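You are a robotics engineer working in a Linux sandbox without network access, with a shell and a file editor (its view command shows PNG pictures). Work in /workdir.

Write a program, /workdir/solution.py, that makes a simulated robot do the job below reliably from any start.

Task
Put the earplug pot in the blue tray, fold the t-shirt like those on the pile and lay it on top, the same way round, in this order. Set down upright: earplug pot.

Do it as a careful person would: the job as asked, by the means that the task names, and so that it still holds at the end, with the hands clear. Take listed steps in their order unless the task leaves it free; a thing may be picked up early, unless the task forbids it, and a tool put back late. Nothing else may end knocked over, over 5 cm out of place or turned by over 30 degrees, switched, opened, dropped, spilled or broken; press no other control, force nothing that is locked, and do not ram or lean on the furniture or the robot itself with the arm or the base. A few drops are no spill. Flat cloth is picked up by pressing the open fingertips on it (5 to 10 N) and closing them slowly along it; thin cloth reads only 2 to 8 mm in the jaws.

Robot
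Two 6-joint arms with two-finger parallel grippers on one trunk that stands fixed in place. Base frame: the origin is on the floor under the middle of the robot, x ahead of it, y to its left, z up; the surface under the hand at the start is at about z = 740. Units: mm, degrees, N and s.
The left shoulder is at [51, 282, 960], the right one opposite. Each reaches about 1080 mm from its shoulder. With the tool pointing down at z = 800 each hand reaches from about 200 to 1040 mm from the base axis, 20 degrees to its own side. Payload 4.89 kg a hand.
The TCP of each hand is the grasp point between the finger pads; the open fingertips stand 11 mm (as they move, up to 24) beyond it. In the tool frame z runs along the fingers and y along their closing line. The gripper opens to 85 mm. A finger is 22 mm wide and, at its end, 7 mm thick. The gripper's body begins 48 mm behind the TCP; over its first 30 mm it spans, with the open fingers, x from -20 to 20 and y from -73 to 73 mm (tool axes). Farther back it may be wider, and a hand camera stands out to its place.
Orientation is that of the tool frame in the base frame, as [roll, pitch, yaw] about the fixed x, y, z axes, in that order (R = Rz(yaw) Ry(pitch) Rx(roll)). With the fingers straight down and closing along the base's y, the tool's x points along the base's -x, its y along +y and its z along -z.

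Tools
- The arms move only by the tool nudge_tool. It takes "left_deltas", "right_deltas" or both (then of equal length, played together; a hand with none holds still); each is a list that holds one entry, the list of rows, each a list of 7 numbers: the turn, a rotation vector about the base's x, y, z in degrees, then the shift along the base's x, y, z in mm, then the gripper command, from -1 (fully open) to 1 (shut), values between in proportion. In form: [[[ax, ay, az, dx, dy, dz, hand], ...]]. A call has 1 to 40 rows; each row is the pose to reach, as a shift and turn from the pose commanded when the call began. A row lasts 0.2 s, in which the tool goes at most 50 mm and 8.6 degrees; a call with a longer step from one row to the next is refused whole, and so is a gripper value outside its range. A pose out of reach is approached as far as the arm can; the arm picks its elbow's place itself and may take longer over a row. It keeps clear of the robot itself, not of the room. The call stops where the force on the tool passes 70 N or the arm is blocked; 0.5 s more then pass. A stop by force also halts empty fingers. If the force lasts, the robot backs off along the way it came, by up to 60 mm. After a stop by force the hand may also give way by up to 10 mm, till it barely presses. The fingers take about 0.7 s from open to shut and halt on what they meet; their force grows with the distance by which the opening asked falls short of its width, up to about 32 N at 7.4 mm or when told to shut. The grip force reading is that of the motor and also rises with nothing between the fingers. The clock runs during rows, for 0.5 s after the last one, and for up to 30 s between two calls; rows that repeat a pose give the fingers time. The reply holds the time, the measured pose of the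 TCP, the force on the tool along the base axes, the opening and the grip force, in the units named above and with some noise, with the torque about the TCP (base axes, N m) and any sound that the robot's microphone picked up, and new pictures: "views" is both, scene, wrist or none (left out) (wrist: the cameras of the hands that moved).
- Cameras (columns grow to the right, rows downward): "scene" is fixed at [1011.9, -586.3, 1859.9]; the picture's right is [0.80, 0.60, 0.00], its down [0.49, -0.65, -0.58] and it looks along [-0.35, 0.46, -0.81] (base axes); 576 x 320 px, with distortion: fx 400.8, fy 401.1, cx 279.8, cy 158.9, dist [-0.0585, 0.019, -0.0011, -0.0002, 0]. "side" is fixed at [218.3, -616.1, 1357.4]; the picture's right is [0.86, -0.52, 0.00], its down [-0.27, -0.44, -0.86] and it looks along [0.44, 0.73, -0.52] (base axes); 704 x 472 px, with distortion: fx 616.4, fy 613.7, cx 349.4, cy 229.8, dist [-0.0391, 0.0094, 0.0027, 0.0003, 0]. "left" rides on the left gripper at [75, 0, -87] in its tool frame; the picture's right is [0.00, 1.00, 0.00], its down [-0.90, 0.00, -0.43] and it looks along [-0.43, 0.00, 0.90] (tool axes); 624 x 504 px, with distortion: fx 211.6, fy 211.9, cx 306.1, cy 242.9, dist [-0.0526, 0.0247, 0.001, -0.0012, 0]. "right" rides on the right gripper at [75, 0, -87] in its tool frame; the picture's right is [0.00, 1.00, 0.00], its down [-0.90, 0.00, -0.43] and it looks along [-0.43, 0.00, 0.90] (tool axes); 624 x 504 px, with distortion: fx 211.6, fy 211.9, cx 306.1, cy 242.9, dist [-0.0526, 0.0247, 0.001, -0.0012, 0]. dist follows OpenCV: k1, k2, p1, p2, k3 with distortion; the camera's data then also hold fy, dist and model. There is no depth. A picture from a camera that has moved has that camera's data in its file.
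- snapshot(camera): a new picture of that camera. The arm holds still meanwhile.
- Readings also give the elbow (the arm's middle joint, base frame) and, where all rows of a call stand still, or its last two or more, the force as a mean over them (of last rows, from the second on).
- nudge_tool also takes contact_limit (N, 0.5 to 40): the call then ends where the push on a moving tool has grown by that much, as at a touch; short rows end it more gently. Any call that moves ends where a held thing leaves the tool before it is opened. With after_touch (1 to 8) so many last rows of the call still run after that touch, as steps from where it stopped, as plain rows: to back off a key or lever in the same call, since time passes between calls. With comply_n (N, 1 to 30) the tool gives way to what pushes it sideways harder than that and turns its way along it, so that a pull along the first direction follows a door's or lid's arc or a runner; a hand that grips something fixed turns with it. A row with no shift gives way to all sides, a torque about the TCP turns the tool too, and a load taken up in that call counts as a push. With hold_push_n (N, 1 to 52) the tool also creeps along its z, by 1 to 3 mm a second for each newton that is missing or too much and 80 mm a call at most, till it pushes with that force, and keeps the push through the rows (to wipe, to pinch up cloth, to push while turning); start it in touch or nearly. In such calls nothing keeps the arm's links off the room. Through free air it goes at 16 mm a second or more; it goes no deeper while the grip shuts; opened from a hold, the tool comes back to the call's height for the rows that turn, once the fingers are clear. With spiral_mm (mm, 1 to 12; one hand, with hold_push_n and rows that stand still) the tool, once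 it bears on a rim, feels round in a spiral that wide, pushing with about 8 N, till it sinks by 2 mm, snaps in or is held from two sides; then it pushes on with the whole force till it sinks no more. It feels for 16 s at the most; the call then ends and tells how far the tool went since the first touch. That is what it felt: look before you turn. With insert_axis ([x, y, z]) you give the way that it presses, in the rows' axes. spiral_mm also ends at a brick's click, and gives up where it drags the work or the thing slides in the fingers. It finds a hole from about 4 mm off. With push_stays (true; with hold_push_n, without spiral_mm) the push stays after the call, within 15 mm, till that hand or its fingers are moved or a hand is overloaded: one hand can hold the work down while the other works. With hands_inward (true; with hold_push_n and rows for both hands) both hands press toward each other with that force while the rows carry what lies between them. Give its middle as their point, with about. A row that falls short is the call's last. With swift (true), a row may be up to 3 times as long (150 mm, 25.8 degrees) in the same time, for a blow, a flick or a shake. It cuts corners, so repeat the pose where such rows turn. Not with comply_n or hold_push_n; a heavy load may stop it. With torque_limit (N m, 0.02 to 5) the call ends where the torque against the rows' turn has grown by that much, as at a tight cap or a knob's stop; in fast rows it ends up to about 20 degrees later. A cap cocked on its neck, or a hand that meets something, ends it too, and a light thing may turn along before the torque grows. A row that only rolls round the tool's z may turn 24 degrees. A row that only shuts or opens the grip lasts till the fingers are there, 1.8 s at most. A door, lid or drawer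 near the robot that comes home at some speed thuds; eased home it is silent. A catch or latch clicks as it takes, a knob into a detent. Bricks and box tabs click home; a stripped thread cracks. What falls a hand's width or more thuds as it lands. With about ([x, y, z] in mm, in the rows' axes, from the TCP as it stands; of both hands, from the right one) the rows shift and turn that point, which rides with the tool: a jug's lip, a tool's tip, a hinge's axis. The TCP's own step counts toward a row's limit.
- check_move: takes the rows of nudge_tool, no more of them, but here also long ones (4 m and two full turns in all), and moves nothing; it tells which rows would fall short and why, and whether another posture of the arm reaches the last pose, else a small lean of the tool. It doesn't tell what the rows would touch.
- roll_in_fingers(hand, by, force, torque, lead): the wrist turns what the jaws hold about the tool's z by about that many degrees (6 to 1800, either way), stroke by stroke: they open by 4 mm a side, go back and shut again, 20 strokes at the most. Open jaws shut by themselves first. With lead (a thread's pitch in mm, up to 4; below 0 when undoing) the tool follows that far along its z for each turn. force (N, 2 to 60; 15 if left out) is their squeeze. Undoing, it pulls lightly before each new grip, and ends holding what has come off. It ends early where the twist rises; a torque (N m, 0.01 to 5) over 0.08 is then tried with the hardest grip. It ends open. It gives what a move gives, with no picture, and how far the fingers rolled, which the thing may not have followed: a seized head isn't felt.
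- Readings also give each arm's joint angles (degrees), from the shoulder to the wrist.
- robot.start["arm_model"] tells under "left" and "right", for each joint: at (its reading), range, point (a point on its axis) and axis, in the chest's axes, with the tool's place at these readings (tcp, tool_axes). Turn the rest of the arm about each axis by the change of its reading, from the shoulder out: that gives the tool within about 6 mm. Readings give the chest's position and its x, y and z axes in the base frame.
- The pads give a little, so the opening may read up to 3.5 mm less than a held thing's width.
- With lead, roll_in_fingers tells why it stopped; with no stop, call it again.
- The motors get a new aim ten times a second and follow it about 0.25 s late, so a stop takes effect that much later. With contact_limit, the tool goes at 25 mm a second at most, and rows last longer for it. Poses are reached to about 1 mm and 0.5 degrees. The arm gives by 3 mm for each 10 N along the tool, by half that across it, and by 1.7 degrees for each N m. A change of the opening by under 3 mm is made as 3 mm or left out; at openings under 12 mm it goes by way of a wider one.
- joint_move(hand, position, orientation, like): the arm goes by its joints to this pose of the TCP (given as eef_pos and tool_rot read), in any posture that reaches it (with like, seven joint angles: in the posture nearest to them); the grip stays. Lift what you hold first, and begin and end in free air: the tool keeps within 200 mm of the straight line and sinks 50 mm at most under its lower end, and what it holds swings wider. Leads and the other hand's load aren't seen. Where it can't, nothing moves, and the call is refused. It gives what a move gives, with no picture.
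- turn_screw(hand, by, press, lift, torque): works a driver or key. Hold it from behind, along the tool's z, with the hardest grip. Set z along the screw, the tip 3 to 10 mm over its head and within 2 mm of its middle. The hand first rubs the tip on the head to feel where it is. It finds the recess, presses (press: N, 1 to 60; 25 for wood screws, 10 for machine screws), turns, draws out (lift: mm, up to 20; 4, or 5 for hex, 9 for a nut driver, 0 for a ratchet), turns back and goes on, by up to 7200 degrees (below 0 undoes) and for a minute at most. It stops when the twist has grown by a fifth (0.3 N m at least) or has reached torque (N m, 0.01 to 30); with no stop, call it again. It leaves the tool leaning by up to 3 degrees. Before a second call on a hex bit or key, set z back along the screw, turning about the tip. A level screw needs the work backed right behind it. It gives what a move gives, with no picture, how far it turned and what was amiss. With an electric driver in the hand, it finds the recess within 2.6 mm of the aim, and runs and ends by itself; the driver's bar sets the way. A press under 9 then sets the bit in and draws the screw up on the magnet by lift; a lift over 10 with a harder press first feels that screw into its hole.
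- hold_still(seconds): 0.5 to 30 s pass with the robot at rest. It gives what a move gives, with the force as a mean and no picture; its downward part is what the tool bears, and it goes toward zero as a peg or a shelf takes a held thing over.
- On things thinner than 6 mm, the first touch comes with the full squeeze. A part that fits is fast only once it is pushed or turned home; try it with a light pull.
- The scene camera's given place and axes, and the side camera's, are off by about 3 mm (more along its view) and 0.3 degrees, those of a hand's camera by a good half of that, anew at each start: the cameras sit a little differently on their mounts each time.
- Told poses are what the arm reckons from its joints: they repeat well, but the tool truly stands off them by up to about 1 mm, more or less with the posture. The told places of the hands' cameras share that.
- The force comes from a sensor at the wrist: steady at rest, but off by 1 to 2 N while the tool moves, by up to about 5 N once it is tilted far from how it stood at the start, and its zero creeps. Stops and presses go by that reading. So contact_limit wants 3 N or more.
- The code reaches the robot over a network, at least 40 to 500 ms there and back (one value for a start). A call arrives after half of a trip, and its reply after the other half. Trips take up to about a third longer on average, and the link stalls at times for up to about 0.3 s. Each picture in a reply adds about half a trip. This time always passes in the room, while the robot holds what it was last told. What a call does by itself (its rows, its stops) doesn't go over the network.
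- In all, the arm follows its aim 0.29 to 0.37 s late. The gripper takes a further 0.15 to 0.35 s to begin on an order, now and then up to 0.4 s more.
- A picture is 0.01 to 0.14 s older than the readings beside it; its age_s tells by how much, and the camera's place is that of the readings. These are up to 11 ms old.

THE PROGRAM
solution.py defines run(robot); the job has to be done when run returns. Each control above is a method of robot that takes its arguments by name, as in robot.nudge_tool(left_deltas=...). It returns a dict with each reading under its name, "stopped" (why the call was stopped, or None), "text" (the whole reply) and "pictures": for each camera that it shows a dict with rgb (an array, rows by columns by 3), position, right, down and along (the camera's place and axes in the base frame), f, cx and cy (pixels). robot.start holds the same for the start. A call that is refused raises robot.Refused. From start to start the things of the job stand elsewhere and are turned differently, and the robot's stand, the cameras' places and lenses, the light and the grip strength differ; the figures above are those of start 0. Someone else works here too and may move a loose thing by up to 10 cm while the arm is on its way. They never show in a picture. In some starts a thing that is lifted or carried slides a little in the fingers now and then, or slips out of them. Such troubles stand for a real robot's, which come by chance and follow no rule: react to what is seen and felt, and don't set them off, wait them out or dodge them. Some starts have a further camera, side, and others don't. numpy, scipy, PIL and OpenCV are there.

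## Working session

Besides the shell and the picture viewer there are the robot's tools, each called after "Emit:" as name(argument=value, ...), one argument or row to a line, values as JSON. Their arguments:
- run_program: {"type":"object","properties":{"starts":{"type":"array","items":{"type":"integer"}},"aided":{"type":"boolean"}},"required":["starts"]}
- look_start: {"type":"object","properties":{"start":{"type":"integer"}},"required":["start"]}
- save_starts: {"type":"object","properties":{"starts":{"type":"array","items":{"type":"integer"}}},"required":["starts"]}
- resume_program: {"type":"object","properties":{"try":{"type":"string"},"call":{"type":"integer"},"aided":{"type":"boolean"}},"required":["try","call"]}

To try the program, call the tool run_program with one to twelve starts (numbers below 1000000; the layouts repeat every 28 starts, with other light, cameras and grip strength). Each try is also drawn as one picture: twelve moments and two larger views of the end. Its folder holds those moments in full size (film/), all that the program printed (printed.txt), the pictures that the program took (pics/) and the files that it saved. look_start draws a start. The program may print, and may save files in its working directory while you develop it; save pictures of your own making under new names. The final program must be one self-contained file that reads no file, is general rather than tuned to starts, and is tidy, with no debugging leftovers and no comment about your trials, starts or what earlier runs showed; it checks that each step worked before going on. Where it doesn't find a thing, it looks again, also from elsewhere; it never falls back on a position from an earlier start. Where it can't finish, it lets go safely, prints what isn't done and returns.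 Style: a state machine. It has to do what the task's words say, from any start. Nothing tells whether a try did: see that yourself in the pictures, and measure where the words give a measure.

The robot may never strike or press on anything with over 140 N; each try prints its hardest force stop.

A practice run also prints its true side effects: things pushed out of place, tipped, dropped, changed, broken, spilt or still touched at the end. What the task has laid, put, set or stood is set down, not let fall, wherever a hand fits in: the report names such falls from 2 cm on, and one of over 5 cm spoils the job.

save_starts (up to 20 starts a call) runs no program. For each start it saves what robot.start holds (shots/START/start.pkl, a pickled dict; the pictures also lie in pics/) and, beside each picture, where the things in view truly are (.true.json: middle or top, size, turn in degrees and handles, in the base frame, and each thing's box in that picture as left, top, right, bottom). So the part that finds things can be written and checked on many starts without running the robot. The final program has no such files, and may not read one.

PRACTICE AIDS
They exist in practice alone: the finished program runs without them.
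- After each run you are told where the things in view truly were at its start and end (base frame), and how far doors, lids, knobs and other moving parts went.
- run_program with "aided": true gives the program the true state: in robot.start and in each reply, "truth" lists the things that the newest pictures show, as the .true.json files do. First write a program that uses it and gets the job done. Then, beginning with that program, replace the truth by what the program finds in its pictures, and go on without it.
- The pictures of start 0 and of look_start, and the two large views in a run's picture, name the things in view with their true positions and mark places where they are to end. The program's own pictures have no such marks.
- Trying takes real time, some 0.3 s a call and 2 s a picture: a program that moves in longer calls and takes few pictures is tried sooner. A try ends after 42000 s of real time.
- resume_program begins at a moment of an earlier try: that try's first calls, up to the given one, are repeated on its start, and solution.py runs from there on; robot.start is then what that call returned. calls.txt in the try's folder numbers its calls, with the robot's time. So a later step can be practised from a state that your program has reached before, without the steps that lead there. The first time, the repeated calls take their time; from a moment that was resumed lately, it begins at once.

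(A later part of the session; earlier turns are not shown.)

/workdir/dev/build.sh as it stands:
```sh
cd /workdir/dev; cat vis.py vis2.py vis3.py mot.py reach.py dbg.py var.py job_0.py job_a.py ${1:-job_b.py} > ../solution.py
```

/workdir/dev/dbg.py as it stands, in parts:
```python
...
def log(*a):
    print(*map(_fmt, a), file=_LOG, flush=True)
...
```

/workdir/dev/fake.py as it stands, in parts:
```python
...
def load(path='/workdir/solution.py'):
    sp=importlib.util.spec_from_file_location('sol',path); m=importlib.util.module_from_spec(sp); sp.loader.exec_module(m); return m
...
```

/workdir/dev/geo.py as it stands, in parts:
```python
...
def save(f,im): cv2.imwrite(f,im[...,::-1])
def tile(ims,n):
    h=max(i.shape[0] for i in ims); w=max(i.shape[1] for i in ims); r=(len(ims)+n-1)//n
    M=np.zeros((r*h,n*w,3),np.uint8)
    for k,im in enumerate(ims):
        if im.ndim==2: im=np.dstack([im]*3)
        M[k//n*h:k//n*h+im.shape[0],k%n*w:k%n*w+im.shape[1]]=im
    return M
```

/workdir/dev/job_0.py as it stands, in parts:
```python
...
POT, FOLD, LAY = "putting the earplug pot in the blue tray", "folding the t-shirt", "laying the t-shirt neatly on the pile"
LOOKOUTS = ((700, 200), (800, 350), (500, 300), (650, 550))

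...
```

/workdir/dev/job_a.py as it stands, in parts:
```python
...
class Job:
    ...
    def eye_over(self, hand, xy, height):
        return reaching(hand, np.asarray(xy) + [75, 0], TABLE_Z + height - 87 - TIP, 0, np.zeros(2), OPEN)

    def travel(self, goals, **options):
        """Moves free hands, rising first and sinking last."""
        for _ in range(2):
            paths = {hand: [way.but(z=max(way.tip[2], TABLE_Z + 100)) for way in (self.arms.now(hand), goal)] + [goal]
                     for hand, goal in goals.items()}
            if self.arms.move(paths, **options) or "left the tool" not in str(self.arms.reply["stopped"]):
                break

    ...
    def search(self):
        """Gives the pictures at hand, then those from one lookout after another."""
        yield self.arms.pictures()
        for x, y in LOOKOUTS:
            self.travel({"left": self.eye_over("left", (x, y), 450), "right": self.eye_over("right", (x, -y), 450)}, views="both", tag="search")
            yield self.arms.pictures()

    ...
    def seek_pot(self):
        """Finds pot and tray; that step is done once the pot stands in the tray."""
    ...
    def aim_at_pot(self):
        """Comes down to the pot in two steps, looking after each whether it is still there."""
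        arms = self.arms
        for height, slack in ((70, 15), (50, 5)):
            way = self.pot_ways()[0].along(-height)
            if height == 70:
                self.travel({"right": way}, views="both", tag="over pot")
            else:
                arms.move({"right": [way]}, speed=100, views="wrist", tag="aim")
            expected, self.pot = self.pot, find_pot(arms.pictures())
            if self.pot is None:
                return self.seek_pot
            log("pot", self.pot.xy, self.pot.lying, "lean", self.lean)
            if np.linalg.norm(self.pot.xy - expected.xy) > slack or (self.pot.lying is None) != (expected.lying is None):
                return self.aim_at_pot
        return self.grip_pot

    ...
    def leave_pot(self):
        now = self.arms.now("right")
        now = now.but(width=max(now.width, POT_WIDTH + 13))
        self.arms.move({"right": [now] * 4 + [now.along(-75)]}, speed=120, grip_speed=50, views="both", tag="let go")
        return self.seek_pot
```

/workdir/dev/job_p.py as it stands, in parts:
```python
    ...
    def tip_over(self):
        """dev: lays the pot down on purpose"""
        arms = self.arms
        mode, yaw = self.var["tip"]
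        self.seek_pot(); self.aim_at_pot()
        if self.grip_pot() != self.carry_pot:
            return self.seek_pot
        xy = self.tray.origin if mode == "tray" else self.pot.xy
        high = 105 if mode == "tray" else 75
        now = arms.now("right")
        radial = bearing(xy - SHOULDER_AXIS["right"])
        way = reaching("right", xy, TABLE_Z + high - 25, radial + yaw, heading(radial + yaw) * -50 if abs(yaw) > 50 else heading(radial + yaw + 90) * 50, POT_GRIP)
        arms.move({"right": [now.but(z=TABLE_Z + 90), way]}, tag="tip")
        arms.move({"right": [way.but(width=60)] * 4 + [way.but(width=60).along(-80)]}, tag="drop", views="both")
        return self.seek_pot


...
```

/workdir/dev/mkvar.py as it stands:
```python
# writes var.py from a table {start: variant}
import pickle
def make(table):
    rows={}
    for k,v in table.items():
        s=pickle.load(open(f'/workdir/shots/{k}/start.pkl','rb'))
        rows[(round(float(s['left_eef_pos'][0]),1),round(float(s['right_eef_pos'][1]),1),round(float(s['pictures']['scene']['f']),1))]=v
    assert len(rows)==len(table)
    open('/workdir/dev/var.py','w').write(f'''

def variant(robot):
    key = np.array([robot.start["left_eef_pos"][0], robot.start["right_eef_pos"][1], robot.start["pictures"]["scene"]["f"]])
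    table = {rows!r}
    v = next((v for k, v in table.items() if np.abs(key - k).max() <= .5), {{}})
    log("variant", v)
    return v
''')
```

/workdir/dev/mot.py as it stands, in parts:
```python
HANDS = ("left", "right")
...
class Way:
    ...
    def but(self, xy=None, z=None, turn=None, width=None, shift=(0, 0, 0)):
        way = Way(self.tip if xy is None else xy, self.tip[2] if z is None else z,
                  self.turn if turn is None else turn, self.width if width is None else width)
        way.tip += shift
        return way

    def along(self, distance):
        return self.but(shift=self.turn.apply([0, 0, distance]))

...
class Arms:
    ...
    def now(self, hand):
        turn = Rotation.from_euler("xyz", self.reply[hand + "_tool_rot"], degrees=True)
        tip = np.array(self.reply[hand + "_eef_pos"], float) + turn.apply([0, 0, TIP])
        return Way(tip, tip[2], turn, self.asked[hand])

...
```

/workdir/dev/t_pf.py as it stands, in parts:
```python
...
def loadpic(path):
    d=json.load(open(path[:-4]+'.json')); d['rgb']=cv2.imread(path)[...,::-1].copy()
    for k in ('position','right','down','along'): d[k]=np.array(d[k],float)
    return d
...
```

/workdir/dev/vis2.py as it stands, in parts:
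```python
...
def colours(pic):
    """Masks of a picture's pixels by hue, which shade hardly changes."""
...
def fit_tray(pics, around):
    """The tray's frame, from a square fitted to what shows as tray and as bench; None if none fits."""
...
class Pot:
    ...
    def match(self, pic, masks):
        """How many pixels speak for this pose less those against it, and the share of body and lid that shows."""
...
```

View /workdir/dev/o.png

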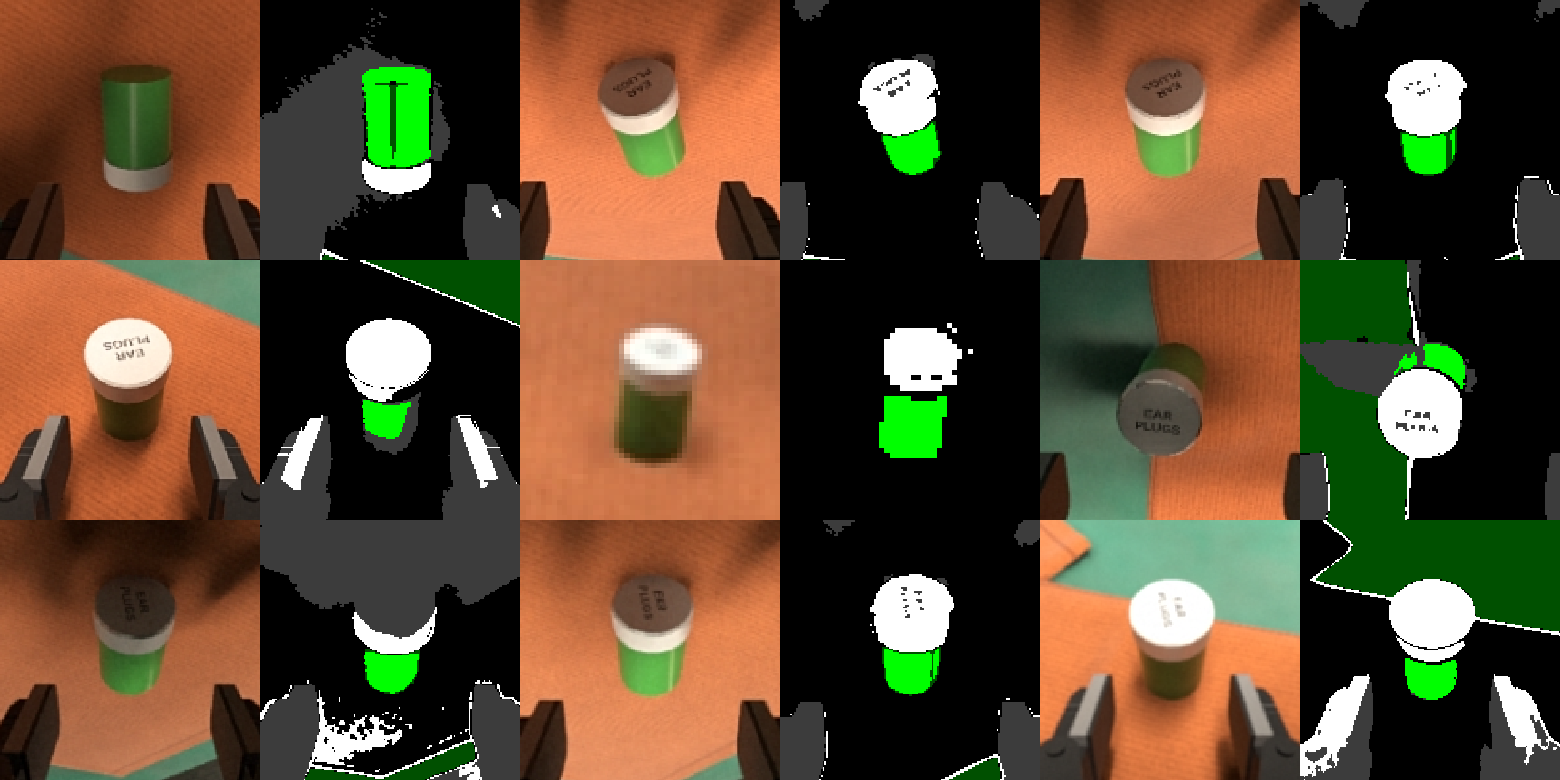

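```bash
cd /workdir/dev; python3 - <<'E'
s=open('job_0.py').read()
s=s.replace("LOOKOUTS = ((700, 200), (800, 350), (500, 300), (650, 550))",
"LOOKOUTS = (((600, 520), (700, -200)), ((700, 200), (800, -350)), ((800, 350), (500, -300)), ((500, 300), (650, -550)))")
open('job_0.py','w').write(s)
s=open('job_a.py').read()
old='''        for x, y in LOOKOUTS:
            self.travel({"left": self.eye_over("left", (x, y), 450), "right": self.eye_over("right", (x, -y), 450)}, views="both", tag="search")
'''
new='''        for places in LOOKOUTS:
            self.travel({hand: self.eye_over(hand, xy, 450) for hand, xy in zip(HANDS, places)}, views="both", tag="search")
'''
assert old in s; s=s.replace(old,new)
old='''                self.travel({"right": way}, views="both", tag="over pot")
'''
new='''                self.travel({"left": self.eye_over("left", LOOKOUTS[0][0], 450), "right": way}, views="both", tag="over pot")
'''
assert old in s; s=s.replace(old,new)
old="[now] * 4 + [now.along(-75)]"
new="[now] * 4 + [now.but(shift=(0, 0, 75))]"
assert old in s; s=s.replace(old,new)
open('job_a.py','w').write(s)
s=open('job_p.py').read()
s=s.replace("self.seek_pot(); self.aim_at_pot()\n","state = self.seek_pot\n        while state != self.grip_pot:\n            state = state()\n")
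open('job_p.py','w').write(s)
E
python3 -c "
import mkvar; mkvar.make({28:dict(tip=('bench',-90)),29:dict(tip=('bench',90)),31:dict(tip=('bench',0)),32:dict(tip=('tray',90)),34:dict(tip=('bench',70)),37:dict(tip=('bench',-70)),39:dict(tip=('bench',0))})"; sh build.sh job_p.py; python3 -c "
import fake; fake.load()"; cat job_p.py | head -20
```

```text
    def view_shirt(self):
        return None

    def tip_over(self):
        """dev: lays the pot down on purpose"""
        arms = self.arms
        mode, yaw = self.var["tip"]
        state = self.seek_pot
        while state != self.grip_pot:
            state = state()
        if self.grip_pot() != self.carry_pot:
            return self.seek_pot
        xy = self.tray.origin if mode == "tray" else self.pot.xy
        high = 105 if mode == "tray" else 75
        now = arms.now("right")
        radial = bearing(xy - SHOULDER_AXIS["right"])
        way = reaching("right", xy, TABLE_Z + high - 25, radial + yaw, heading(radial + yaw) * -50 if abs(yaw) > 50 else heading(radial + yaw + 90) * 50, POT_GRIP)
        arms.move({"right": [now.but(z=TABLE_Z + 90), way]}, tag="tip")
        arms.move({"right": [way.but(width=60)] * 4 + [way.but(width=60).along(-80)]}, tag="drop", views="both")
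        return self.seek_pot
```

Emit:
run_program(
  starts=[28,29,31,32,34,37],
  aided=true,
)

```text
start 28: the program ran to its end; ended at 53 s after 17 calls; force stops 0; side effects: none; picture: runs/015_start28/film.png
truly, at the start (base frame, mm): earplug pot middle [800.0, -77.0, 766.0], turned -107.0 degrees; tray top [749.0, -209.0, 744.0], turned -67.0 degrees; small t-shirt middle [587.0, 254.0, 742.0], its own corners (two of the hem, then the upper outer ends) [[340.0, 55.0, 742.0], [316.0, 419.0, 742.0], [695.0, 537.0, 743.0], [732.0, -11.0, 743.0]], the middle of its top edge [810.0, 270.0, 742.0], 100% lying open; folded t-shirt middle [497.0, -256.0, 792.0], turned -84.0 degrees; folded t-shirt middle [504.0, -244.0, 771.0], turned -83.0 degrees; blue tray middle [749.0, -209.0, 757.0], turned -67.0 degrees; folded t-shirt middle [499.0, -253.0, 750.0], turned -85.0 degrees; carton middle [1000.0, -350.0, 810.0], turned -94.0 degrees
truly, at the end (base frame, mm): earplug pot middle [754.0, -206.0, 770.0], turned 154.0 degrees; tray top [749.0, -209.0, 744.0], turned -67.0 degrees; small t-shirt middle [587.0, 254.0, 742.0], its own corners (two of the hem, then the upper outer ends) [[340.0, 55.0, 742.0], [316.0, 419.0, 742.0], [695.0, 537.0, 743.0], [732.0, -11.0, 743.0]], the middle of its top edge [810.0, 270.0, 742.0], 100% lying open; blue tray middle [749.0, -209.0, 757.0], turned -67.0 degrees; folded t-shirt middle [497.0, -256.0, 792.0], turned -84.0 degrees; folded t-shirt middle [504.0, -244.0, 771.0], turned -83.0 degrees; folded t-shirt middle [499.0, -253.0, 750.0], turned -85.0 degrees; carton middle [1000.0, -350.0, 810.0], turned -94.0 degrees; pen pot middle [1050.0, -100.0, 789.0], turned -90.0 degrees

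start 29: the program ran to its end; ended at 119 s after 49 calls; force stops 0; side effects: ww plugs is still touched; picture: runs/015_start29/film.png
truly, at the start (base frame, mm): earplug pot middle [820.0, -6.0, 766.0], turned -150.0 degrees; tray top [698.0, -205.0, 744.0], turned -90.0 degrees; small t-shirt middle [680.0, 362.0, 742.0], its own corners (two of the hem, then the upper outer ends) [[417.0, 185.0, 742.0], [424.0, 549.0, 742.0], [813.0, 633.0, 743.0], [801.0, 85.0, 742.0]], the middle of its top edge [904.0, 357.0, 742.0], 100% lying open; folded t-shirt middle [482.0, -114.0, 792.0], turned -91.0 degrees; folded t-shirt middle [487.0, -108.0, 771.0], turned -90.0 degrees; blue tray middle [698.0, -205.0, 757.0], turned -90.0 degrees; folded t-shirt middle [480.0, -117.0, 750.0], turned -92.0 degrees; carton middle [1000.0, -250.0, 810.0], turned -94.0 degrees
truly, at the end (base frame, mm): earplug pot middle [537.0, 196.0, 768.0], turned 81.0 degrees; tray top [698.0, -205.0, 744.0], turned -90.0 degrees; small t-shirt middle [683.0, 361.0, 743.0], its own corners (two of the hem, then the upper outer ends) [[458.0, 177.0, 742.0], [424.0, 540.0, 742.0], [813.0, 633.0, 742.0], [800.0, 85.0, 742.0]], the middle of its top edge [904.0, 357.0, 742.0], 100% lying open; folded t-shirt middle [487.0, -108.0, 771.0], turned -90.0 degrees; folded t-shirt middle [482.0, -114.0, 792.0], turned -91.0 degrees; folded t-shirt middle [480.0, -117.0, 750.0], turned -92.0 degrees; blue tray middle [698.0, -205.0, 757.0], turned -90.0 degrees

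start 31: the program ran to its end; ended at 119 s after 49 calls; force stops 0; side effects: none; picture: runs/015_start31/film.png
truly, at the start (base frame, mm): earplug pot middle [638.0, -101.0, 766.0], turned 96.0 degrees; tray top [863.0, -170.0, 744.0], turned -84.0 degrees; small t-shirt middle [686.0, 234.0, 742.0], its own corners (two of the hem, then the upper outer ends) [[418.0, 65.0, 742.0], [435.0, 429.0, 742.0], [826.0, 503.0, 743.0], [800.0, -46.0, 742.0]], the middle of its top edge [910.0, 224.0, 742.0], 100% lying open; folded t-shirt middle [521.0, -281.0, 792.0], turned -85.0 degrees; folded t-shirt middle [528.0, -271.0, 771.0], turned -84.0 degrees; folded t-shirt middle [524.0, -280.0, 750.0], turned -87.0 degrees; blue tray middle [863.0, -170.0, 757.0], turned -84.0 degrees
truly, at the end (base frame, mm): earplug pot middle [577.0, 150.0, 770.0], turned -62.0 degrees; tray top [863.0, -170.0, 744.0], turned -84.0 degrees; small t-shirt middle [687.0, 234.0, 742.0], its own corners (two of the hem, then the upper outer ends) [[421.0, 66.0, 742.0], [435.0, 425.0, 742.0], [826.0, 503.0, 742.0], [800.0, -46.0, 742.0]], the middle of its top edge [910.0, 224.0, 742.0], 100% lying open; folded t-shirt middle [528.0, -271.0, 771.0], turned -84.0 degrees; folded t-shirt middle [521.0, -281.0, 792.0], turned -85.0 degrees; blue tray middle [863.0, -170.0, 757.0], turned -84.0 degrees; folded t-shirt middle [524.0, -280.0, 750.0], turned -87.0 degrees

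start 32: the program ran to its end; ended at 21 s after 8 calls; force stops 0; side effects: earplug pot was let fall 4 cm into its place; picture: runs/015_start32/film.png
truly, at the start (base frame, mm): earplug pot middle [803.0, -99.0, 766.0], turned 36.0 degrees; tray top [819.0, -235.0, 744.0], turned -86.0 degrees; small t-shirt middle [669.0, 282.0, 742.0], its own corners (two of the hem, then the upper outer ends) [[400.0, 114.0, 742.0], [419.0, 478.0, 742.0], [810.0, 550.0, 743.0], [781.0, 2.0, 743.0]], the middle of its top edge [893.0, 271.0, 742.0], 100% lying open; folded t-shirt middle [547.0, -110.0, 792.0], turned -93.0 degrees; blue tray middle [819.0, -235.0, 757.0], turned -86.0 degrees; folded t-shirt middle [551.0, -106.0, 771.0], turned -92.0 degrees; folded t-shirt middle [545.0, -114.0, 750.0], turned -94.0 degrees; carton middle [1050.0, -300.0, 810.0], turned -94.0 degrees
truly, at the end (base frame, mm): earplug pot middle [824.0, -248.0, 770.0], turned 136.0 degrees; tray top [819.0, -235.0, 744.0], turned -86.0 degrees; small t-shirt middle [669.0, 282.0, 742.0], its own corners (two of the hem, then the upper outer ends) [[400.0, 114.0, 742.0], [419.0, 478.0, 742.0], [810.0, 550.0, 743.0], [781.0, 2.0, 743.0]], the middle of its top edge [893.0, 271.0, 742.0], 100% lying open; blue tray middle [819.0, -235.0, 757.0], turned -86.0 degrees; folded t-shirt middle [547.0, -110.0, 792.0], turned -93.0 degrees; folded t-shirt middle [551.0, -106.0, 771.0], turned -92.0 degrees; carton middle [1050.0, -300.0, 810.0], turned -94.0 degrees; folded t-shirt middle [545.0, -114.0, 750.0], turned -94.0 degrees; pen pot middle [1100.0, -50.0, 789.0], turned -90.0 degrees

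start 34: the program ran to its end; ended at 119 s after 56 calls; force stops 0; side effects: ww plugs is still touched; picture: runs/015_start34/film.png
truly, at the start (base frame, mm): earplug pot middle [853.0, -108.0, 766.0], turned -40.0 degrees; tray top [770.0, -310.0, 744.0], turned -114.0 degrees; small t-shirt middle [709.0, 213.0, 742.0], its own corners (two of the hem, then the upper outer ends) [[448.0, 32.0, 742.0], [451.0, 397.0, 742.0], [838.0, 486.0, 743.0], [834.0, -62.0, 743.0]], the middle of its top edge [933.0, 211.0, 742.0], 100% lying open; blue tray middle [770.0, -310.0, 757.0], turned -114.0 degrees; folded t-shirt middle [528.0, -282.0, 792.0], turned -85.0 degrees; folded t-shirt middle [535.0, -271.0, 771.0], turned -83.0 degrees; folded t-shirt middle [530.0, -280.0, 750.0], turned -86.0 degrees; carton middle [1050.0, -400.0, 810.0], turned -94.0 degrees
truly, at the end (base frame, mm): earplug pot middle [777.0, -336.0, 770.0], turned 47.0 degrees; tray top [770.0, -311.0, 744.0], turned -114.0 degrees; small t-shirt middle [710.0, 212.0, 742.0], its own corners (two of the hem, then the upper outer ends) [[454.0, 30.0, 742.0], [451.0, 394.0, 742.0], [838.0, 486.0, 742.0], [834.0, -63.0, 742.0]], the middle of its top edge [933.0, 211.0, 742.0], 100% lying open; blue tray middle [770.0, -311.0, 757.0], turned -114.0 degrees; folded t-shirt middle [528.0, -282.0, 792.0], turned -85.0 degrees; folded t-shirt middle [535.0, -271.0, 771.0], turned -83.0 degrees; folded t-shirt middle [530.0, -280.0, 750.0], turned -86.0 degrees; carton middle [1050.0, -400.0, 810.0], turned -94.0 degrees; pen pot middle [1100.0, -150.0, 789.0], turned -90.0 degrees

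start 37: the program ran to its end; ended at 118 s after 53 calls; force stops 0; side effects: none; picture: runs/015_start37/film.png
truly, at the start (base frame, mm): earplug pot middle [789.0, -69.0, 766.0], turned 152.0 degrees; tray top [771.0, -194.0, 744.0], turned -96.0 degrees; small t-shirt middle [595.0, 275.0, 742.0], its own corners (two of the hem, then the upper outer ends) [[325.0, 109.0, 742.0], [347.0, 473.0, 742.0], [738.0, 542.0, 743.0], [705.0, -6.0, 743.0]], the middle of its top edge [819.0, 262.0, 742.0], 100% lying open; folded t-shirt middle [501.0, -198.0, 792.0], turned -97.0 degrees; folded t-shirt middle [505.0, -198.0, 771.0], turned -96.0 degrees; folded t-shirt middle [499.0, -205.0, 750.0], turned -98.0 degrees; blue tray middle [771.0, -194.0, 757.0], turned -96.0 degrees
truly, at the end (base frame, mm): earplug pot middle [521.0, 195.0, 759.0], turned 29.0 degrees; tray top [771.0, -194.0, 744.0], turned -96.0 degrees; small t-shirt middle [595.0, 275.0, 742.0], its own corners (two of the hem, then the upper outer ends) [[325.0, 109.0, 742.0], [347.0, 473.0, 742.0], [738.0, 542.0, 742.0], [705.0, -6.0, 742.0]], the middle of its top edge [819.0, 262.0, 742.0], 100% lying open; folded t-shirt middle [501.0, -198.0, 792.0], turned -97.0 degrees; folded t-shirt middle [505.0, -198.0, 771.0], turned -96.0 degrees; folded t-shirt middle [499.0, -205.0, 750.0], turned -98.0 degrees
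```

```bash
cd /workdir/runs; for k in 29 31; do echo == $k; cut -c1-175 015_start$k/log.txt | sed -n '/right_pot/,$p' | sed 's/ F\[[^]]*\]//g' | awk 'NR>12' | head -62; done
```

```text
== 29
  t=42.7 (194) search: l [675,520,1079] d[0,0,0] s583 w85.2 g0.1 | r [775,-200,1079] d[0,0,0] s697 w84.8 g0.1 
found [538.8, 201.7] 252 [695.8, -205.9]
== aim_at_pot
  t=46.5 (207) over pot: l [675,520,1079] d[0,0,0] s583 w85.2 g0.0 | r [539,203,817] d[0,1,-1] s674 w52.0 g0.0 
pot [539.5, 200.5] 254 lean 0
  t=48.5 (212) aim: r [540,200,798] d[1,-1,0] s673 w52.0 g0.1 
pot [540.1, 202.0] 252 lean 0
== grip_pot
  t=52.4 (221) round pot: r [540,202,748] d[0,0,0] s676 w52.0 g0.1 
  t=54.9 (243) grip: r [539,202,749] d[-1,0,1] s676 w32.0 g19.2 
== right_pot
  t=57.2 (257) right: r [537,199,796] d[1,-1,0] s670 w32.0 g19.4 
      true earplug pot (538, 199, 806, 92)
== set_pot
  t=58.0 (260) aim: r [536,200,788] d[0,0,0] s670 w32.0 g18.5 
      true earplug pot (537, 199, 798, 92)
  t=60.8 (290) set: r [536,200,748] d[0,0,11] s672 w32.0 g19.0 stopped in row 11 (right hand): the force on the tool changed by as much as was asked; the
      true earplug pot (537, 199, 758, 91)
== leave_pot
  t=64.1 (334) let go: r [536,200,822] d[0,0,0] s671 w46.5 g0.0 
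== seek_pot
  t=68.5 (350) search: l [675,520,1080] d[0,0,1] s583 w85.2 g0.1 | r [775,-200,1080] d[0,0,1] s697 w83.2 g0.1 
found [536.1, 200.0] 294 [695.6, -205.7]
== aim_at_pot
  t=73.5 (368) over pot: l [675,520,1078] d[0,0,-1] s583 w85.2 g0.2 | r [549,173,812] d[0,0,-1] s623 w55.2 g0.0 
pot [536.1, 201.5] 292 lean 0
  t=74.6 (373) aim: r [544,182,796] d[0,-1,1] s625 w55.2 g0.0 
pot [533.0, 206.3] 296 lean 0
== aim_at_pot
  t=76.0 (380) over pot: l [675,520,1079] d[0,0,0] s583 w85.2 g0.0 | r [546,180,813] d[0,1,1] s629 w55.2 g0.0 
pot [534.3, 201.7] 300 lean 0
  t=77.1 (385) aim: r [544,183,794] d[0,0,-1] s637 w55.2 g0.1 
pot [533.4, 203.7] 292 lean 0
== grip_pot
  t=80.1 (401) round pot: r [532,208,751] d[0,0,-1] s640 w55.2 g0.1 
  t=82.3 (450) grip: r [532,207,752] d[0,-1,1] s640 w32.0 g17.0 
      true earplug pot (535, 198, 759, 92)
== right_pot
  t=85.9 (474) right: r [540,192,812] d[0,0,0] s756 w31.5 g15.7 
      true earplug pot (538, 197, 821, 3)
== set_pot
  t=86.8 (477) aim: r [540,193,803] d[0,0,-1] s756 w31.5 g16.1 
      true earplug pot (538, 198, 812, 4)
  t=89.9 (533) set: r [540,192,758] d[0,0,6] s759 w31.5 g15.8 stopped in row 11 (right hand): the force on the tool changed by as much as was asked; the
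      true earplug pot (538, 197, 767, 3)
== leave_pot
  t=93.2 (596) let go: r [540,193,833] d[0,1,0] s756 w46.5 g0.1 
      true earplug pot (537, 196, 768, 7)
== seek_pot
found [538.4, 194.8] None [704.5, -212.7]
== aim_at_pot
  t=94.5 (603) over pot: l [675,520,1079] d[0,0,0] s583 w85.2 g0.0 | r [539,192,840] d[1,-3,13] s668 w46.5 g0.1  right hand out of reach, appr
pot [536.7, 194.0] None lean 0
  t=96.2 (609) aim: r [539,190,839] d[3,-4,32] s666 w66.5 g0.1  right hand out of reach, approached as far as the arm can: row 1 (row 1: joint 3 at its end (1 
pot [536.2, 194.4] None lean 0
== grip_pot
  t=97.2 (612) round pot: r [539,189,836] d[2,-5,79] s667 w66.5 g0.1  right hand out of reach, approached as far as the arm can: row 1 (row 1: joint 3 at its e
  t=98.7 (616) grip: r [537,187,834] d[1,-7,77] s667 w63.5 g0.1  right hand out of reach, approached as far as the arm can: row 1 (row 1: joint 3 at its end (1
== leave_pot
  t=101.8 (625) let go: r [536,186,861] d[-1,-1,-48] s761 w46.5 g0.1  right hand out of reach, approached as far as the arm can: row 7 (row 7: joint 3 at its e
== seek_pot
found [539.9, 194.1] None [704.2, -212.9]
== 31
found [578.2, 152.1] 258 [865.2, -168.6]
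== aim_at_pot
  t=43.9 (183) over pot: l [675,520,1079] d[0,0,0] s583 w85.3 g0.1 | r [578,152,818] d[0,0,0] s661 w52.4 g0.1 
pot [578.8, 152.7] 260 lean 0
  t=45.2 (187) aim: r [579,153,799] d[0,0,1] s661 w52.4 g0.0 
pot [577.9, 153.4] 260 lean 0
== grip_pot
  t=48.3 (196) round pot: r [578,153,748] d[1,0,0] s663 w52.4 g0.1 
  t=50.1 (209) grip: r [577,154,748] d[-1,0,0] s663 w31.6 g17.4 
      true earplug pot (577, 153, 759, 90)
== right_pot
  t=52.3 (222) right: r [577,152,796] d[0,0,0] s659 w31.6 g17.8 
      true earplug pot (577, 151, 807, 90)
== set_pot
  t=53.2 (225) aim: r [577,152,788] d[0,0,0] s659 w31.6 g17.3 
      true earplug pot (577, 151, 799, 90)
  t=56.2 (255) set: r [578,152,747] d[1,0,10] s661 w31.6 g17.8 stopped in row 11 (right hand): the force on the tool changed by as much as was asked; the
      true earplug pot (578, 151, 758, 90)
== leave_pot
  t=59.2 (285) let go: r [577,151,821] d[-1,0,-1] s660 w46.3 g0.0 
== seek_pot
found [576.5, 150.5] 300 [865.3, -168.7]
== aim_at_pot
  t=61.5 (295) over pot: l [675,520,1079] d[0,0,0] s583 w85.3 g0.0 | r [592,124,813] d[0,0,0] s631 w56.4 g0.1 
pot [572.3, 153.6] 308 lean 0
  t=63.0 (301) aim: r [584,138,795] d[0,0,0] s646 w56.4 g0.1 
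pot [570.4, 159.1] 286 lean 0
== aim_at_pot
  t=64.9 (309) over pot: l [675,520,1079] d[0,0,0] s583 w85.3 g0.1 | r [579,130,812] d[1,0,-1] s606 w56.4 g0.1 
pot [575.0, 156.2] 300 lean 0
  t=66.3 (315) aim: r [585,138,795] d[-1,0,0] s635 w56.4 g0.1 
pot [571.1, 159.4] 284 lean 0
== aim_at_pot
  t=68.0 (323) over pot: l [675,520,1079] d[0,0,0] s583 w85.3 g0.0 | r [579,131,812] d[0,1,0] s603 w56.4 g0.1 
pot [575.9, 156.4] 298 lean 0
  t=69.5 (329) aim: r [585,137,795] d[0,-1,0] s633 w56.4 g0.0 
pot [571.3, 159.7] 284 lean 0
== aim_at_pot
  t=71.2 (337) over pot: l [675,520,1079] d[0,0,0] s583 w85.3 g0.0 | r [579,131,812] d[0,0,0] s604 w56.4 g0.0 
pot [576.1, 157.4] 296 lean 0
  t=72.6 (343) aim: r [585,139,795] d[0,0,0] s630 w56.4 g0.0 
pot [575.6, 155.5] 294 lean 0
== grip_pot
  t=75.5 (354) round pot: r [574,160,752] d[0,0,0] s636 w56.4 g0.0 
  t=77.3 (387) grip: r [574,160,751] d[0,0,0] s636 w32.1 g17.3 
== right_pot
  t=80.9 (418) right: r [580,144,812] d[0,0,1] s745 w32.1 g17.5 
      true earplug pot (577, 151, 821, 1)
== set_pot
  t=81.9 (422) aim: r [580,144,803] d[0,0,-1] s745 w32.1 g17.1 
      true earplug pot (577, 151, 812, 1)
  t=84.9 (468) set: r [580,145,759] d[0,0,6] s748 w32.1 g17.3 stopped in row 11 (right hand): the force on the tool changed by as much as was asked; the
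      true earplug pot (577, 151, 768, 1)
== leave_pot
  t=88.3 (500) let go: r [580,144,833] d[0,-1,-1] s746 w45.6 g0.1 
      true earplug pot (577, 150, 770, 0)
== seek_pot
found [572.6, 150.4] None [867.8, -173.4]
== aim_at_pot
  t=90.7 (510) over pot: l [675,520,1079] d[0,0,0] s583 w85.3 g0.1 | r [579,144,840] d[6,-6,13] s656 w48.9 g0.0  right hand out of reach, appro
pot [574.7, 146.8] None lean 0
  t=92.6 (516) aim: r [578,143,839] d[3,-4,32] s654 w66.8 g0.1  right hand out of reach, approached as far as the arm can: row 1 (row 1: joint 3 at its end (1 
```

```bash
cd /workdir/runs; for k in 34 37; do echo == $k; cut -c1-175 015_start$k/log.txt | sed -n '/right_pot/,$p' | sed 's/ F\[[^]]*\]//g' | grep -v "^==\|search" | awk 'NR>6' | head -70; done
```

```text
== 34
  t=42.3 (175) let go: r [646,76,824] d[-1,-1,0] s657 w46.4 g0.2 
      true earplug pot (647, 72, 759, 88)
found [644.7, 73.9] 284 [778.7, -338.2]
  t=44.5 (183) over pot: l [675,520,1079] d[0,0,0] s583 w85.1 g0.0 | r [653,44,813] d[0,0,1] s610 w56.0 g0.1 
pot [638.9, 85.5] 298 lean 0
  t=46.0 (188) aim: r [649,67,794] d[0,0,-1] s640 w56.0 g0.0 
pot [645.3, 81.6] 278 lean 0
  t=47.8 (196) over pot: l [675,520,1079] d[0,0,0] s583 w85.1 g0.1 | r [650,51,813] d[0,0,0] s605 w56.0 g0.1 
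pot [641.4, 85.7] 296 lean 0
  t=49.4 (201) aim: r [650,67,795] d[0,0,0] s639 w56.0 g0.1 
pot [646.0, 81.5] 276 lean 0
  t=51.3 (209) over pot: l [675,520,1079] d[0,0,0] s583 w85.1 g0.1 | r [649,52,813] d[0,1,0] s602 w56.0 g0.0 
pot [641.6, 85.3] 296 lean 0
  t=52.9 (214) aim: r [651,66,795] d[0,0,0] s639 w56.0 g0.1 
pot [645.8, 81.3] 276 lean 0
  t=54.8 (221) over pot: l [675,520,1078] d[0,0,-1] s583 w85.1 g0.2 | r [649,52,812] d[0,1,0] s602 w56.0 g0.0 
pot [642.0, 85.4] 296 lean 0
  t=56.4 (226) aim: r [651,66,795] d[0,-1,0] s639 w56.0 g0.0 
pot [645.8, 81.5] 276 lean 0
  t=58.3 (234) over pot: l [675,520,1078] d[0,0,-1] s583 w85.1 g0.0 | r [649,51,812] d[0,0,0] s602 w56.0 g0.0 
pot [642.0, 85.5] 296 lean 0
  t=59.9 (239) aim: r [651,67,795] d[0,0,0] s639 w56.0 g0.2 
pot [645.9, 81.8] 276 lean 0
  t=61.8 (247) over pot: l [676,520,1079] d[0,0,0] s583 w85.1 g0.1 | r [649,52,813] d[0,0,0] s602 w56.0 g0.2 
pot [641.4, 85.8] 294 lean 0
  t=63.4 (252) aim: r [650,67,795] d[0,0,0] s635 w56.0 g0.1 
pot [646.5, 81.4] 276 lean 0
  t=65.3 (260) over pot: l [675,520,1079] d[0,0,0] s583 w85.1 g0.1 | r [649,51,812] d[-1,0,0] s602 w56.0 g0.0 
pot [642.1, 85.5] 296 lean 0
  t=66.9 (266) aim: r [652,67,796] d[1,0,1] s639 w56.0 g0.1 
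pot [645.4, 81.7] 278 lean 0
  t=68.8 (273) over pot: l [674,519,1078] d[0,-1,-1] s583 w85.1 g0.0 | r [649,52,812] d[-1,0,0] s605 w56.0 g0.0 
pot [642.5, 86.3] 296 lean 0
  t=70.4 (278) aim: r [651,68,795] d[0,0,0] s640 w56.0 g0.0 
pot [645.4, 82.1] 278 lean 0
  t=72.2 (285) over pot: l [675,520,1079] d[0,0,0] s583 w85.1 g0.1 | r [650,52,812] d[1,0,0] s605 w56.0 g0.0 
pot [641.1, 86.4] 294 lean 0
  t=73.6 (290) aim: r [649,68,795] d[0,0,0] s635 w56.0 g0.0 
pot [646.1, 82.2] 276 lean 0
  t=75.5 (298) over pot: l [675,520,1079] d[0,0,0] s583 w85.1 g0.0 | r [649,52,812] d[-1,0,0] s602 w56.0 g0.1 
pot [641.9, 85.0] 296 lean 0
  t=77.1 (303) aim: r [651,67,795] d[1,0,0] s639 w56.0 g0.1 
pot [645.5, 81.8] 278 lean 0
  t=80.0 (312) round pot: r [645,86,752] d[0,0,0] s626 w56.0 g0.1 
  t=81.8 (338) grip: r [645,86,752] d[0,0,0] s626 w31.5 g18.0 
  t=85.5 (364) right: r [648,70,813] d[0,1,1] s742 w31.5 g18.2 
      true earplug pot (646, 77, 829, 2)
  t=86.5 (369) aim: r [648,68,802] d[0,-1,-1] s743 w31.5 g18.0 
      true earplug pot (646, 76, 818, 2)
  t=89.2 (403) set: r [648,69,753] d[0,0,1] s745 w31.5 g17.7 
      true earplug pot (646, 77, 769, 2)
  t=92.6 (465) let go: r [648,70,828] d[0,0,0] s743 w45.6 g0.1 
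      true earplug pot (646, 76, 770, 0)
found [647.9, 74.0] None [779.0, -331.0]
  t=94.4 (472) over pot: l [675,520,1079] d[0,0,0] s583 w85.1 g0.1 | r [648,69,840] d[0,-5,13] s657 w50.0 g0.0  right hand out of reach, appro
pot [648.3, 48.5] None lean 0
  t=98.8 (486) over pot: l [675,520,1078] d[0,0,-1] s583 w85.1 g0.0 | r [648,49,826] d[0,0,-1] s641 w65.9 g0.0 
pot [647.1, 74.9] None lean 0
  t=100.3 (493) over pot: l [675,520,1079] d[0,0,0] s583 w85.1 g0.1 | r [647,74,828] d[0,-1,1] s657 w65.9 g0.1 
pot [646.7, 75.8] None lean 0
  t=101.7 (499) aim: r [647,76,807] d[0,0,0] s656 w65.9 g0.0 
pot [646.0, 75.1] None lean 0
  t=104.5 (506) round pot: r [647,75,757] d[1,0,0] s656 w65.9 g0.1 
  t=106.5 (512) grip: r [646,75,757] d[0,0,0] s656 w33.2 g18.3 
  t=110.7 (541) over tray: r [779,-331,804] d[0,0,0] s612 w33.2 g18.1 
      true earplug pot (779, -331, 816, 0)
tray [784.0, -318.5]
  t=111.8 (547) over tray: r [784,-319,804] d[0,-1,0] s619 w33.2 g17.5 
      true earplug pot (784, -319, 817, 0)
tray [774.0, -328.5]
== 37
  t=50.1 (200) let go: r [520,197,824] d[0,0,0] s657 w46.4 g0.1 
found [519.7, 194.3] 300 [770.5, -196.2]
  t=54.0 (215) over pot: l [675,520,1079] d[0,0,0] s583 w85.1 g0.0 | r [528,181,840] d[-7,14,28] s618 w49.1 g0.1  right hand out of reach, app
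pot [521.1, 198.2] 294 lean 0
  t=56.4 (222) aim: r [528,181,840] d[-1,1,45] s615 w56.3 g0.0  right hand out of reach, approached as far as the arm can: row 1 (row 1: joint 6 at its end (1
pot [521.4, 197.8] 294 lean 0
  t=57.9 (226) round pot: r [529,181,839] d[9,-21,87] s629 w56.3 g0.1  right hand out of reach, approached as far as the arm can: row 1 (row 1: joint 6 at its 
  t=60.5 (233) let go: r [529,180,914] d[0,0,0] s694 w56.3 g0.1 
found [519.8, 198.2] 298 [770.9, -196.3]
  t=62.4 (243) over pot: l [674,520,1079] d[0,0,0] s583 w85.1 g0.2 | r [529,180,914] d[-5,9,102] s617 w56.3 g0.1  right hand out of reach, app
pot [520.1, 190.1] 292 lean 0
  t=64.3 (250) aim: r [530,179,913] d[2,8,118] s606 w56.3 g0.1  right hand out of reach, approached as far as the arm can: row 1 (row 1: joint 6 at its end (1 
pot [519.0, 198.3] 300 lean 0
  t=65.9 (258) over pot: l [675,520,1079] d[0,0,0] s583 w85.1 g0.1 | r [530,178,912] d[-4,6,100] s620 w56.3 g0.0  right hand out of reach, appro
pot [520.2, 188.4] 292 lean 0
  t=67.8 (265) aim: r [531,177,911] d[3,8,116] s604 w56.3 g0.1  right hand out of reach, approached as far as the arm can: row 1 (row 1: joint 6 at its end (1 i
pot [520.1, 197.9] 300 lean 0
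  t=69.5 (272) over pot: l [675,520,1079] d[0,0,0] s583 w85.1 g0.0 | r [531,176,911] d[-4,4,99] s621 w56.3 g0.1  right hand out of reach, appro
pot [520.2, 190.0] 292 lean 0
  t=71.3 (278) aim: r [531,175,910] d[3,4,115] s606 w56.3 g0.0  right hand out of reach, approached as far as the arm can: row 1 (row 1: joint 6 at its end (1 
pot [519.1, 198.7] 298 lean 0
  t=72.9 (285) over pot: l [675,520,1079] d[0,0,0] s583 w85.1 g0.2 | r [532,174,909] d[-2,2,97] s617 w56.3 g0.1  right hand out of reach, appr
pot [520.1, 190.0] 292 lean 0
  t=74.7 (291) aim: r [532,174,909] d[4,3,114] s605 w56.3 g0.1  right hand out of reach, approached as far as the arm can: row 1 (row 1: joint 6 at its end (1 
pot [520.1, 199.0] 296 lean 0
  t=76.3 (298) over pot: l [675,520,1079] d[0,0,0] s583 w85.1 g0.1 | r [533,174,909] d[-1,2,96] s614 w56.3 g0.0  right hand out of reach, approa
pot [520.1, 190.1] 292 lean 0
  t=78.1 (304) aim: r [533,172,908] d[5,1,113] s606 w56.3 g0.1  right hand out of reach, approached as far as the arm can: row 1 (row 1: joint 6 at its end (1 
pot [520.3, 197.3] 300 lean 0
  t=79.7 (313) over pot: l [675,520,1079] d[0,0,0] s583 w85.1 g0.0 | r [533,173,908] d[-2,2,96] s620 w56.3 g0.0  right hand out of reach, appro
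pot [520.1, 190.0] 292 lean 0
  t=81.5 (320) aim: r [534,172,907] d[6,1,112] s605 w56.3 g0.0  right hand out of reach, approached as far as the arm can: row 1 (row 1: joint 6 at its end (1 
pot [519.4, 197.0] 300 lean 0
  t=83.2 (329) over pot: l [674,520,1079] d[0,0,0] s583 w85.1 g0.1 | r [534,172,907] d[-1,1,95] s620 w56.3 g0.1  right hand out of reach, appro
pot [520.3, 190.0] 292 lean 0
  t=85.0 (336) aim: r [534,171,906] d[6,0,111] s606 w56.3 g0.1  right hand out of reach, approached as far as the arm can: row 1 (row 1: joint 6 at its end (1 
pot [519.8, 199.0] 296 lean 0
  t=86.7 (345) over pot: l [674,520,1079] d[0,0,0] s583 w85.1 g0.0 | r [535,170,906] d[2,-2,94] s614 w56.3 g0.1  right hand out of reach, appro
pot [520.0, 190.0] 292 lean 0
  t=88.5 (352) aim: r [535,170,906] d[7,-1,111] s605 w56.3 g0.1  right hand out of reach, approached as far as the arm can: row 1 (row 1: joint 6 at its end (1
pot [521.3, 198.4] 296 lean 0
  t=90.1 (360) over pot: l [674,520,1079] d[0,0,0] s583 w85.1 g0.0 | r [535,169,905] d[0,-2,93] s615 w56.3 g0.0  right hand out of reach, appro
pot [520.3, 189.9] 292 lean 0
  t=91.9 (367) aim: r [535,169,905] d[7,-2,110] s606 w56.3 g0.1  right hand out of reach, approached as far as the arm can: row 1 (row 1: joint 6 at its end (1
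pot [519.7, 197.5] 300 lean 0
  t=93.6 (376) over pot: l [675,520,1079] d[0,0,0] s583 w85.1 g0.1 | r [537,168,904] d[2,-3,92] s620 w56.3 g0.0  right hand out of reach, approa
pot [520.1, 189.8] 292 lean 0
  t=95.4 (383) aim: r [536,167,904] d[9,-4,109] s605 w56.3 g0.0  right hand out of reach, approached as far as the arm can: row 1 (row 1: joint 6 at its end (1
pot [521.7, 198.5] 296 lean 0
  t=97.0 (391) over pot: l [674,520,1080] d[-1,0,0] s583 w85.1 g0.0 | r [536,166,903] d[1,-5,91] s615 w56.3 g0.1  right hand out of reach, appro
pot [520.3, 196.8] 298 lean 0
  t=98.8 (399) aim: r [538,165,903] d[8,-14,108] s620 w56.3 g0.0  right hand out of reach, approached as far as the arm can: row 1 (row 1: joint 6 at its end (1
pot [520.2, 198.5] 296 lean 0
  t=100.3 (404) round pot: r [537,165,902] d[19,-37,150] s631 w56.3 g0.1  right hand out of reach, approached as far as the arm can: row 1 (row 1: joint 6 at i
  t=102.9 (414) let go: r [537,165,976] d[0,0,0] s705 w56.3 g0.1 
found [519.3, 197.9] 298 [770.4, -196.2]
  t=104.9 (423) over pot: l [674,520,1079] d[0,0,0] s583 w85.1 g0.0 | r [537,165,976] d[4,-6,164] s616 w56.3 g0.1  right hand out of reach, app
pot [519.6, 189.1] 292 lean 0
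  t=106.7 (431) aim: r [537,164,976] d[10,-6,181] s604 w56.3 g0.1  right hand out of reach, approached as far as the arm can: row 1 (row 1: joint 6 at its end
pot [520.2, 197.8] 300 lean 0
  t=108.5 (440) over pot: l [675,520,1079] d[0,0,0] s583 w85.1 g0.1 | r [538,164,974] d[3,-8,162] s621 w56.3 g0.1  right hand out of reach, ap
pot [520.0, 190.1] 292 lean 0
  t=110.5 (447) aim: r [538,163,973] d[11,-8,178] s606 w56.3 g0.0  right hand out of reach, approached as far as the arm can: row 1 (row 1: joint 6 at its end
pot [519.6, 199.1] 296 lean 0
  t=112.2 (455) over pot: l [675,520,1079] d[0,0,0] s583 w85.1 g0.1 | r [538,162,973] d[5,-9,161] s614 w56.3 g0.0  right hand out of reach, app
pot [518.5, 189.1] 294 lean 0
  t=114.0 (462) aim: r [539,162,972] d[12,-8,177] s607 w56.3 g0.0  right hand out of reach, approached as far as the arm can: row 1 (row 1: joint 6 at its end
pot [519.5, 197.5] 300 lean 0
  t=115.5 (470) over pot: l [674,520,1079] d[0,0,0] s583 w85.1 g0.0 | r [540,162,971] d[5,-9,159] s620 w56.3 g0.1  right hand out of reach, app
pot [520.1, 190.0] 292 lean 0
```

```bash
cd /workdir/runs; python3 - <<'E'
import re,glob,collections
M=collections.defaultdict(list)
for f in glob.glob('008_start*/log.txt'):
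    for l in open(f):
        m=re.match(r'  t=\S+ \(\d+\) ([^:]*):',l)
        if m:
            for d in re.findall(r' d\[(-?\d+),(-?\d+),(-?\d+)\]',l): M[m.group(1)].append([abs(int(x)) for x in d]+['out of reach' in l])
import numpy as np
for k,v in M.items(): print(k,len(v),np.max(v,0),np.sum(v,0)[3])
E
cd ../dev; cat > t_tr.py <<'E'
import glob,re,numpy as np,fake,geo,os
m=fake.load()
for run in sorted(glob.glob('/workdir/runs/01[45]_start*')):
    L=open(run+'/log.txt').read(); t=re.search(r'true blue tray \((-?\d+), (-?\d+)',L)
    if not t: continue
    xy=np.array([float(t.group(1)),float(t.group(2))]); out=[]
    calls=[l for l in L.split('\n') if l.startswith('  t=')]
    for i,l in enumerate(calls):
        if i>1 and 'over tray' not in l or i==0: continue
        P={c:geo.loadpic(f) for c in ('right','scene','left') if os.path.exists(f:=f'{run}/pics/{i+1:03d}_{c}.png')}
        if not P: continue
        r=[m.fit_tray([P[c] for c in cs if c in P],xy) for cs in (['right'],['scene'],['right','left','scene'])]
        out.append(('S' if i==1 else 'O')+' '.join('-' if q is None else str(np.round(q.origin-xy).astype(int).tolist()).replace(' ','') for q in r))
    print(run[-11:],' | '.join(out))
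E
python3 t_tr.py
```

```text
aside 12 [0 1 1 0] 0
survey 24 [1 1 1 0] 0
over pot 13 [1 1 1 0] 0
aim 25 [1 1 1 0] 0
round pot 13 [1 1 1 0] 0
grip 13 [1 1 1 0] 0
over tray 14 [1 2 1 0] 0
set 12 [ 1  1 13  0] 0
let go 13 [1 1 1 0] 0
look shirt 24 [1 1 1 0] 0
above 97 [1 1 2 0] 0
pinch 97 [1 2 6 0] 0
pull 32 [1 2 4 0] 0
fold 53 [1 2 4 0] 0
release 97 [1 1 1 0] 0
look 56 [1 1 1 0] 0
half 22 [1 1 3 0] 0
pack 22 [1 1 1 0] 0
over pack 11 [1 1 1 0] 0
twist 11 [ 1  1 17  0] 0
turned 34 [ 55   1 200   0] 0
lift 22 [2 1 5 0] 0
carry 22 [1 4 1 1] 2
lay 22 [1 1 1 0] 0
check 30 [1 1 1 0] 0
over laid 4 [1 1 0 0] 0
slide 4 [ 0  1 14  0] 0
014_start28 S[2,2] [5,8] [2,2]
014_start29 S[0,0] - [0,-2]
014_start30 S[-2,-2] [-8,-5] [-2,-5]
014_start31 S[-2,-2] [2,2] [2,0]
014_start32 S[2,-5] [0,-8] [2,-5]
014_start34 S[2,0] [8,-28] [5,-5]
014_start35 S[5,-5] [-2,0] [0,-2]
014_start37 S[0,0] [0,-2] [0,-2]
015_start28 S[2,2] [5,8] [2,2]
015_start29 S[0,0] - [0,-2]
015_start31 S[-2,-2] [2,2] [2,0]
015_start32 S[2,-5] [0,-8] [2,-5]
015_start34 S[2,0] [8,-28] [5,-5] | O- [8,-28] [8,-28] | O- [8,-28] [8,-28] | O- - -
015_start37 S[0,0] [0,-2] [0,-2]
```

```bash
cd /workdir/dev; grep -n "over tray\|over pot" ../runs/015_start34/log.txt | tail -5 | cut -c1-100; python3 - <<'E'
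import geo,fake,numpy as np,glob,cv2
m=fake.load()
L=[l for l in open('/workdir/runs/015_start34/log.txt') if l.startswith('  t=')]
idx=[i+1 for i,l in enumerate(L) if 'over tray' in l]
ims=[]
for i in idx:
    p=geo.loadpic(f'/workdir/runs/015_start34/pics/{i:03d}_right.png'); ims.append(p['rgb'])
for i in idx:
    p=geo.loadpic(f'/workdir/runs/015_start34/pics/{i:03d}_right.png')
    mk=m.colours(p); v=np.zeros_like(p['rgb'])
    for k,col in dict(bench=(0,80,0),body=(0,255,0),tray=(0,0,255),dark=(60,60,60),lid=(255,255,255)).items(): v[mk[k]]=col
    ims.append(v)
geo.save('o.png',geo.tile(ims,3)); print(idx)
E
```

```text
127:  t=110.7 (541) over tray: r [779,-331,804] d[0,0,0] s612 F[-0.7,0.5,0.4] w33.2 g18.1 
130:  t=111.8 (547) over tray: r [784,-319,804] d[0,-1,0] s619 F[-0.1,0.0,-0.2] w33.2 g17.5 
133:  t=113.0 (554) over tray: r [774,-328,804] d[0,1,0] s607 F[-0.9,1.0,0.3] w33.2 g18.3 
136:  t=114.2 (560) over tray: r [784,-319,804] d[0,0,0] s619 F[-1.0,0.0,-0.1] w33.2 g17.8 
139:  t=115.3 (567) over tray: r [772,-326,805] d[0,0,1] s605 F[-0.2,0.8,0.2] w33.2 g18.0 Traceback (most recent call last):
  File "<stdin>", line 7, in <module>
  File "/workdir/dev/geo.py", line 4, in loadpic
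    p=json.load(open(path.replace('.png','.json')))
                ~~~~^^^^^^^^^^^^^^^^^^^^^^^^^^^^^^
FileNotFoundError: [Errno 2] No such file or directory: '/workdir/runs/015_start34/pics/053_right.json'
```

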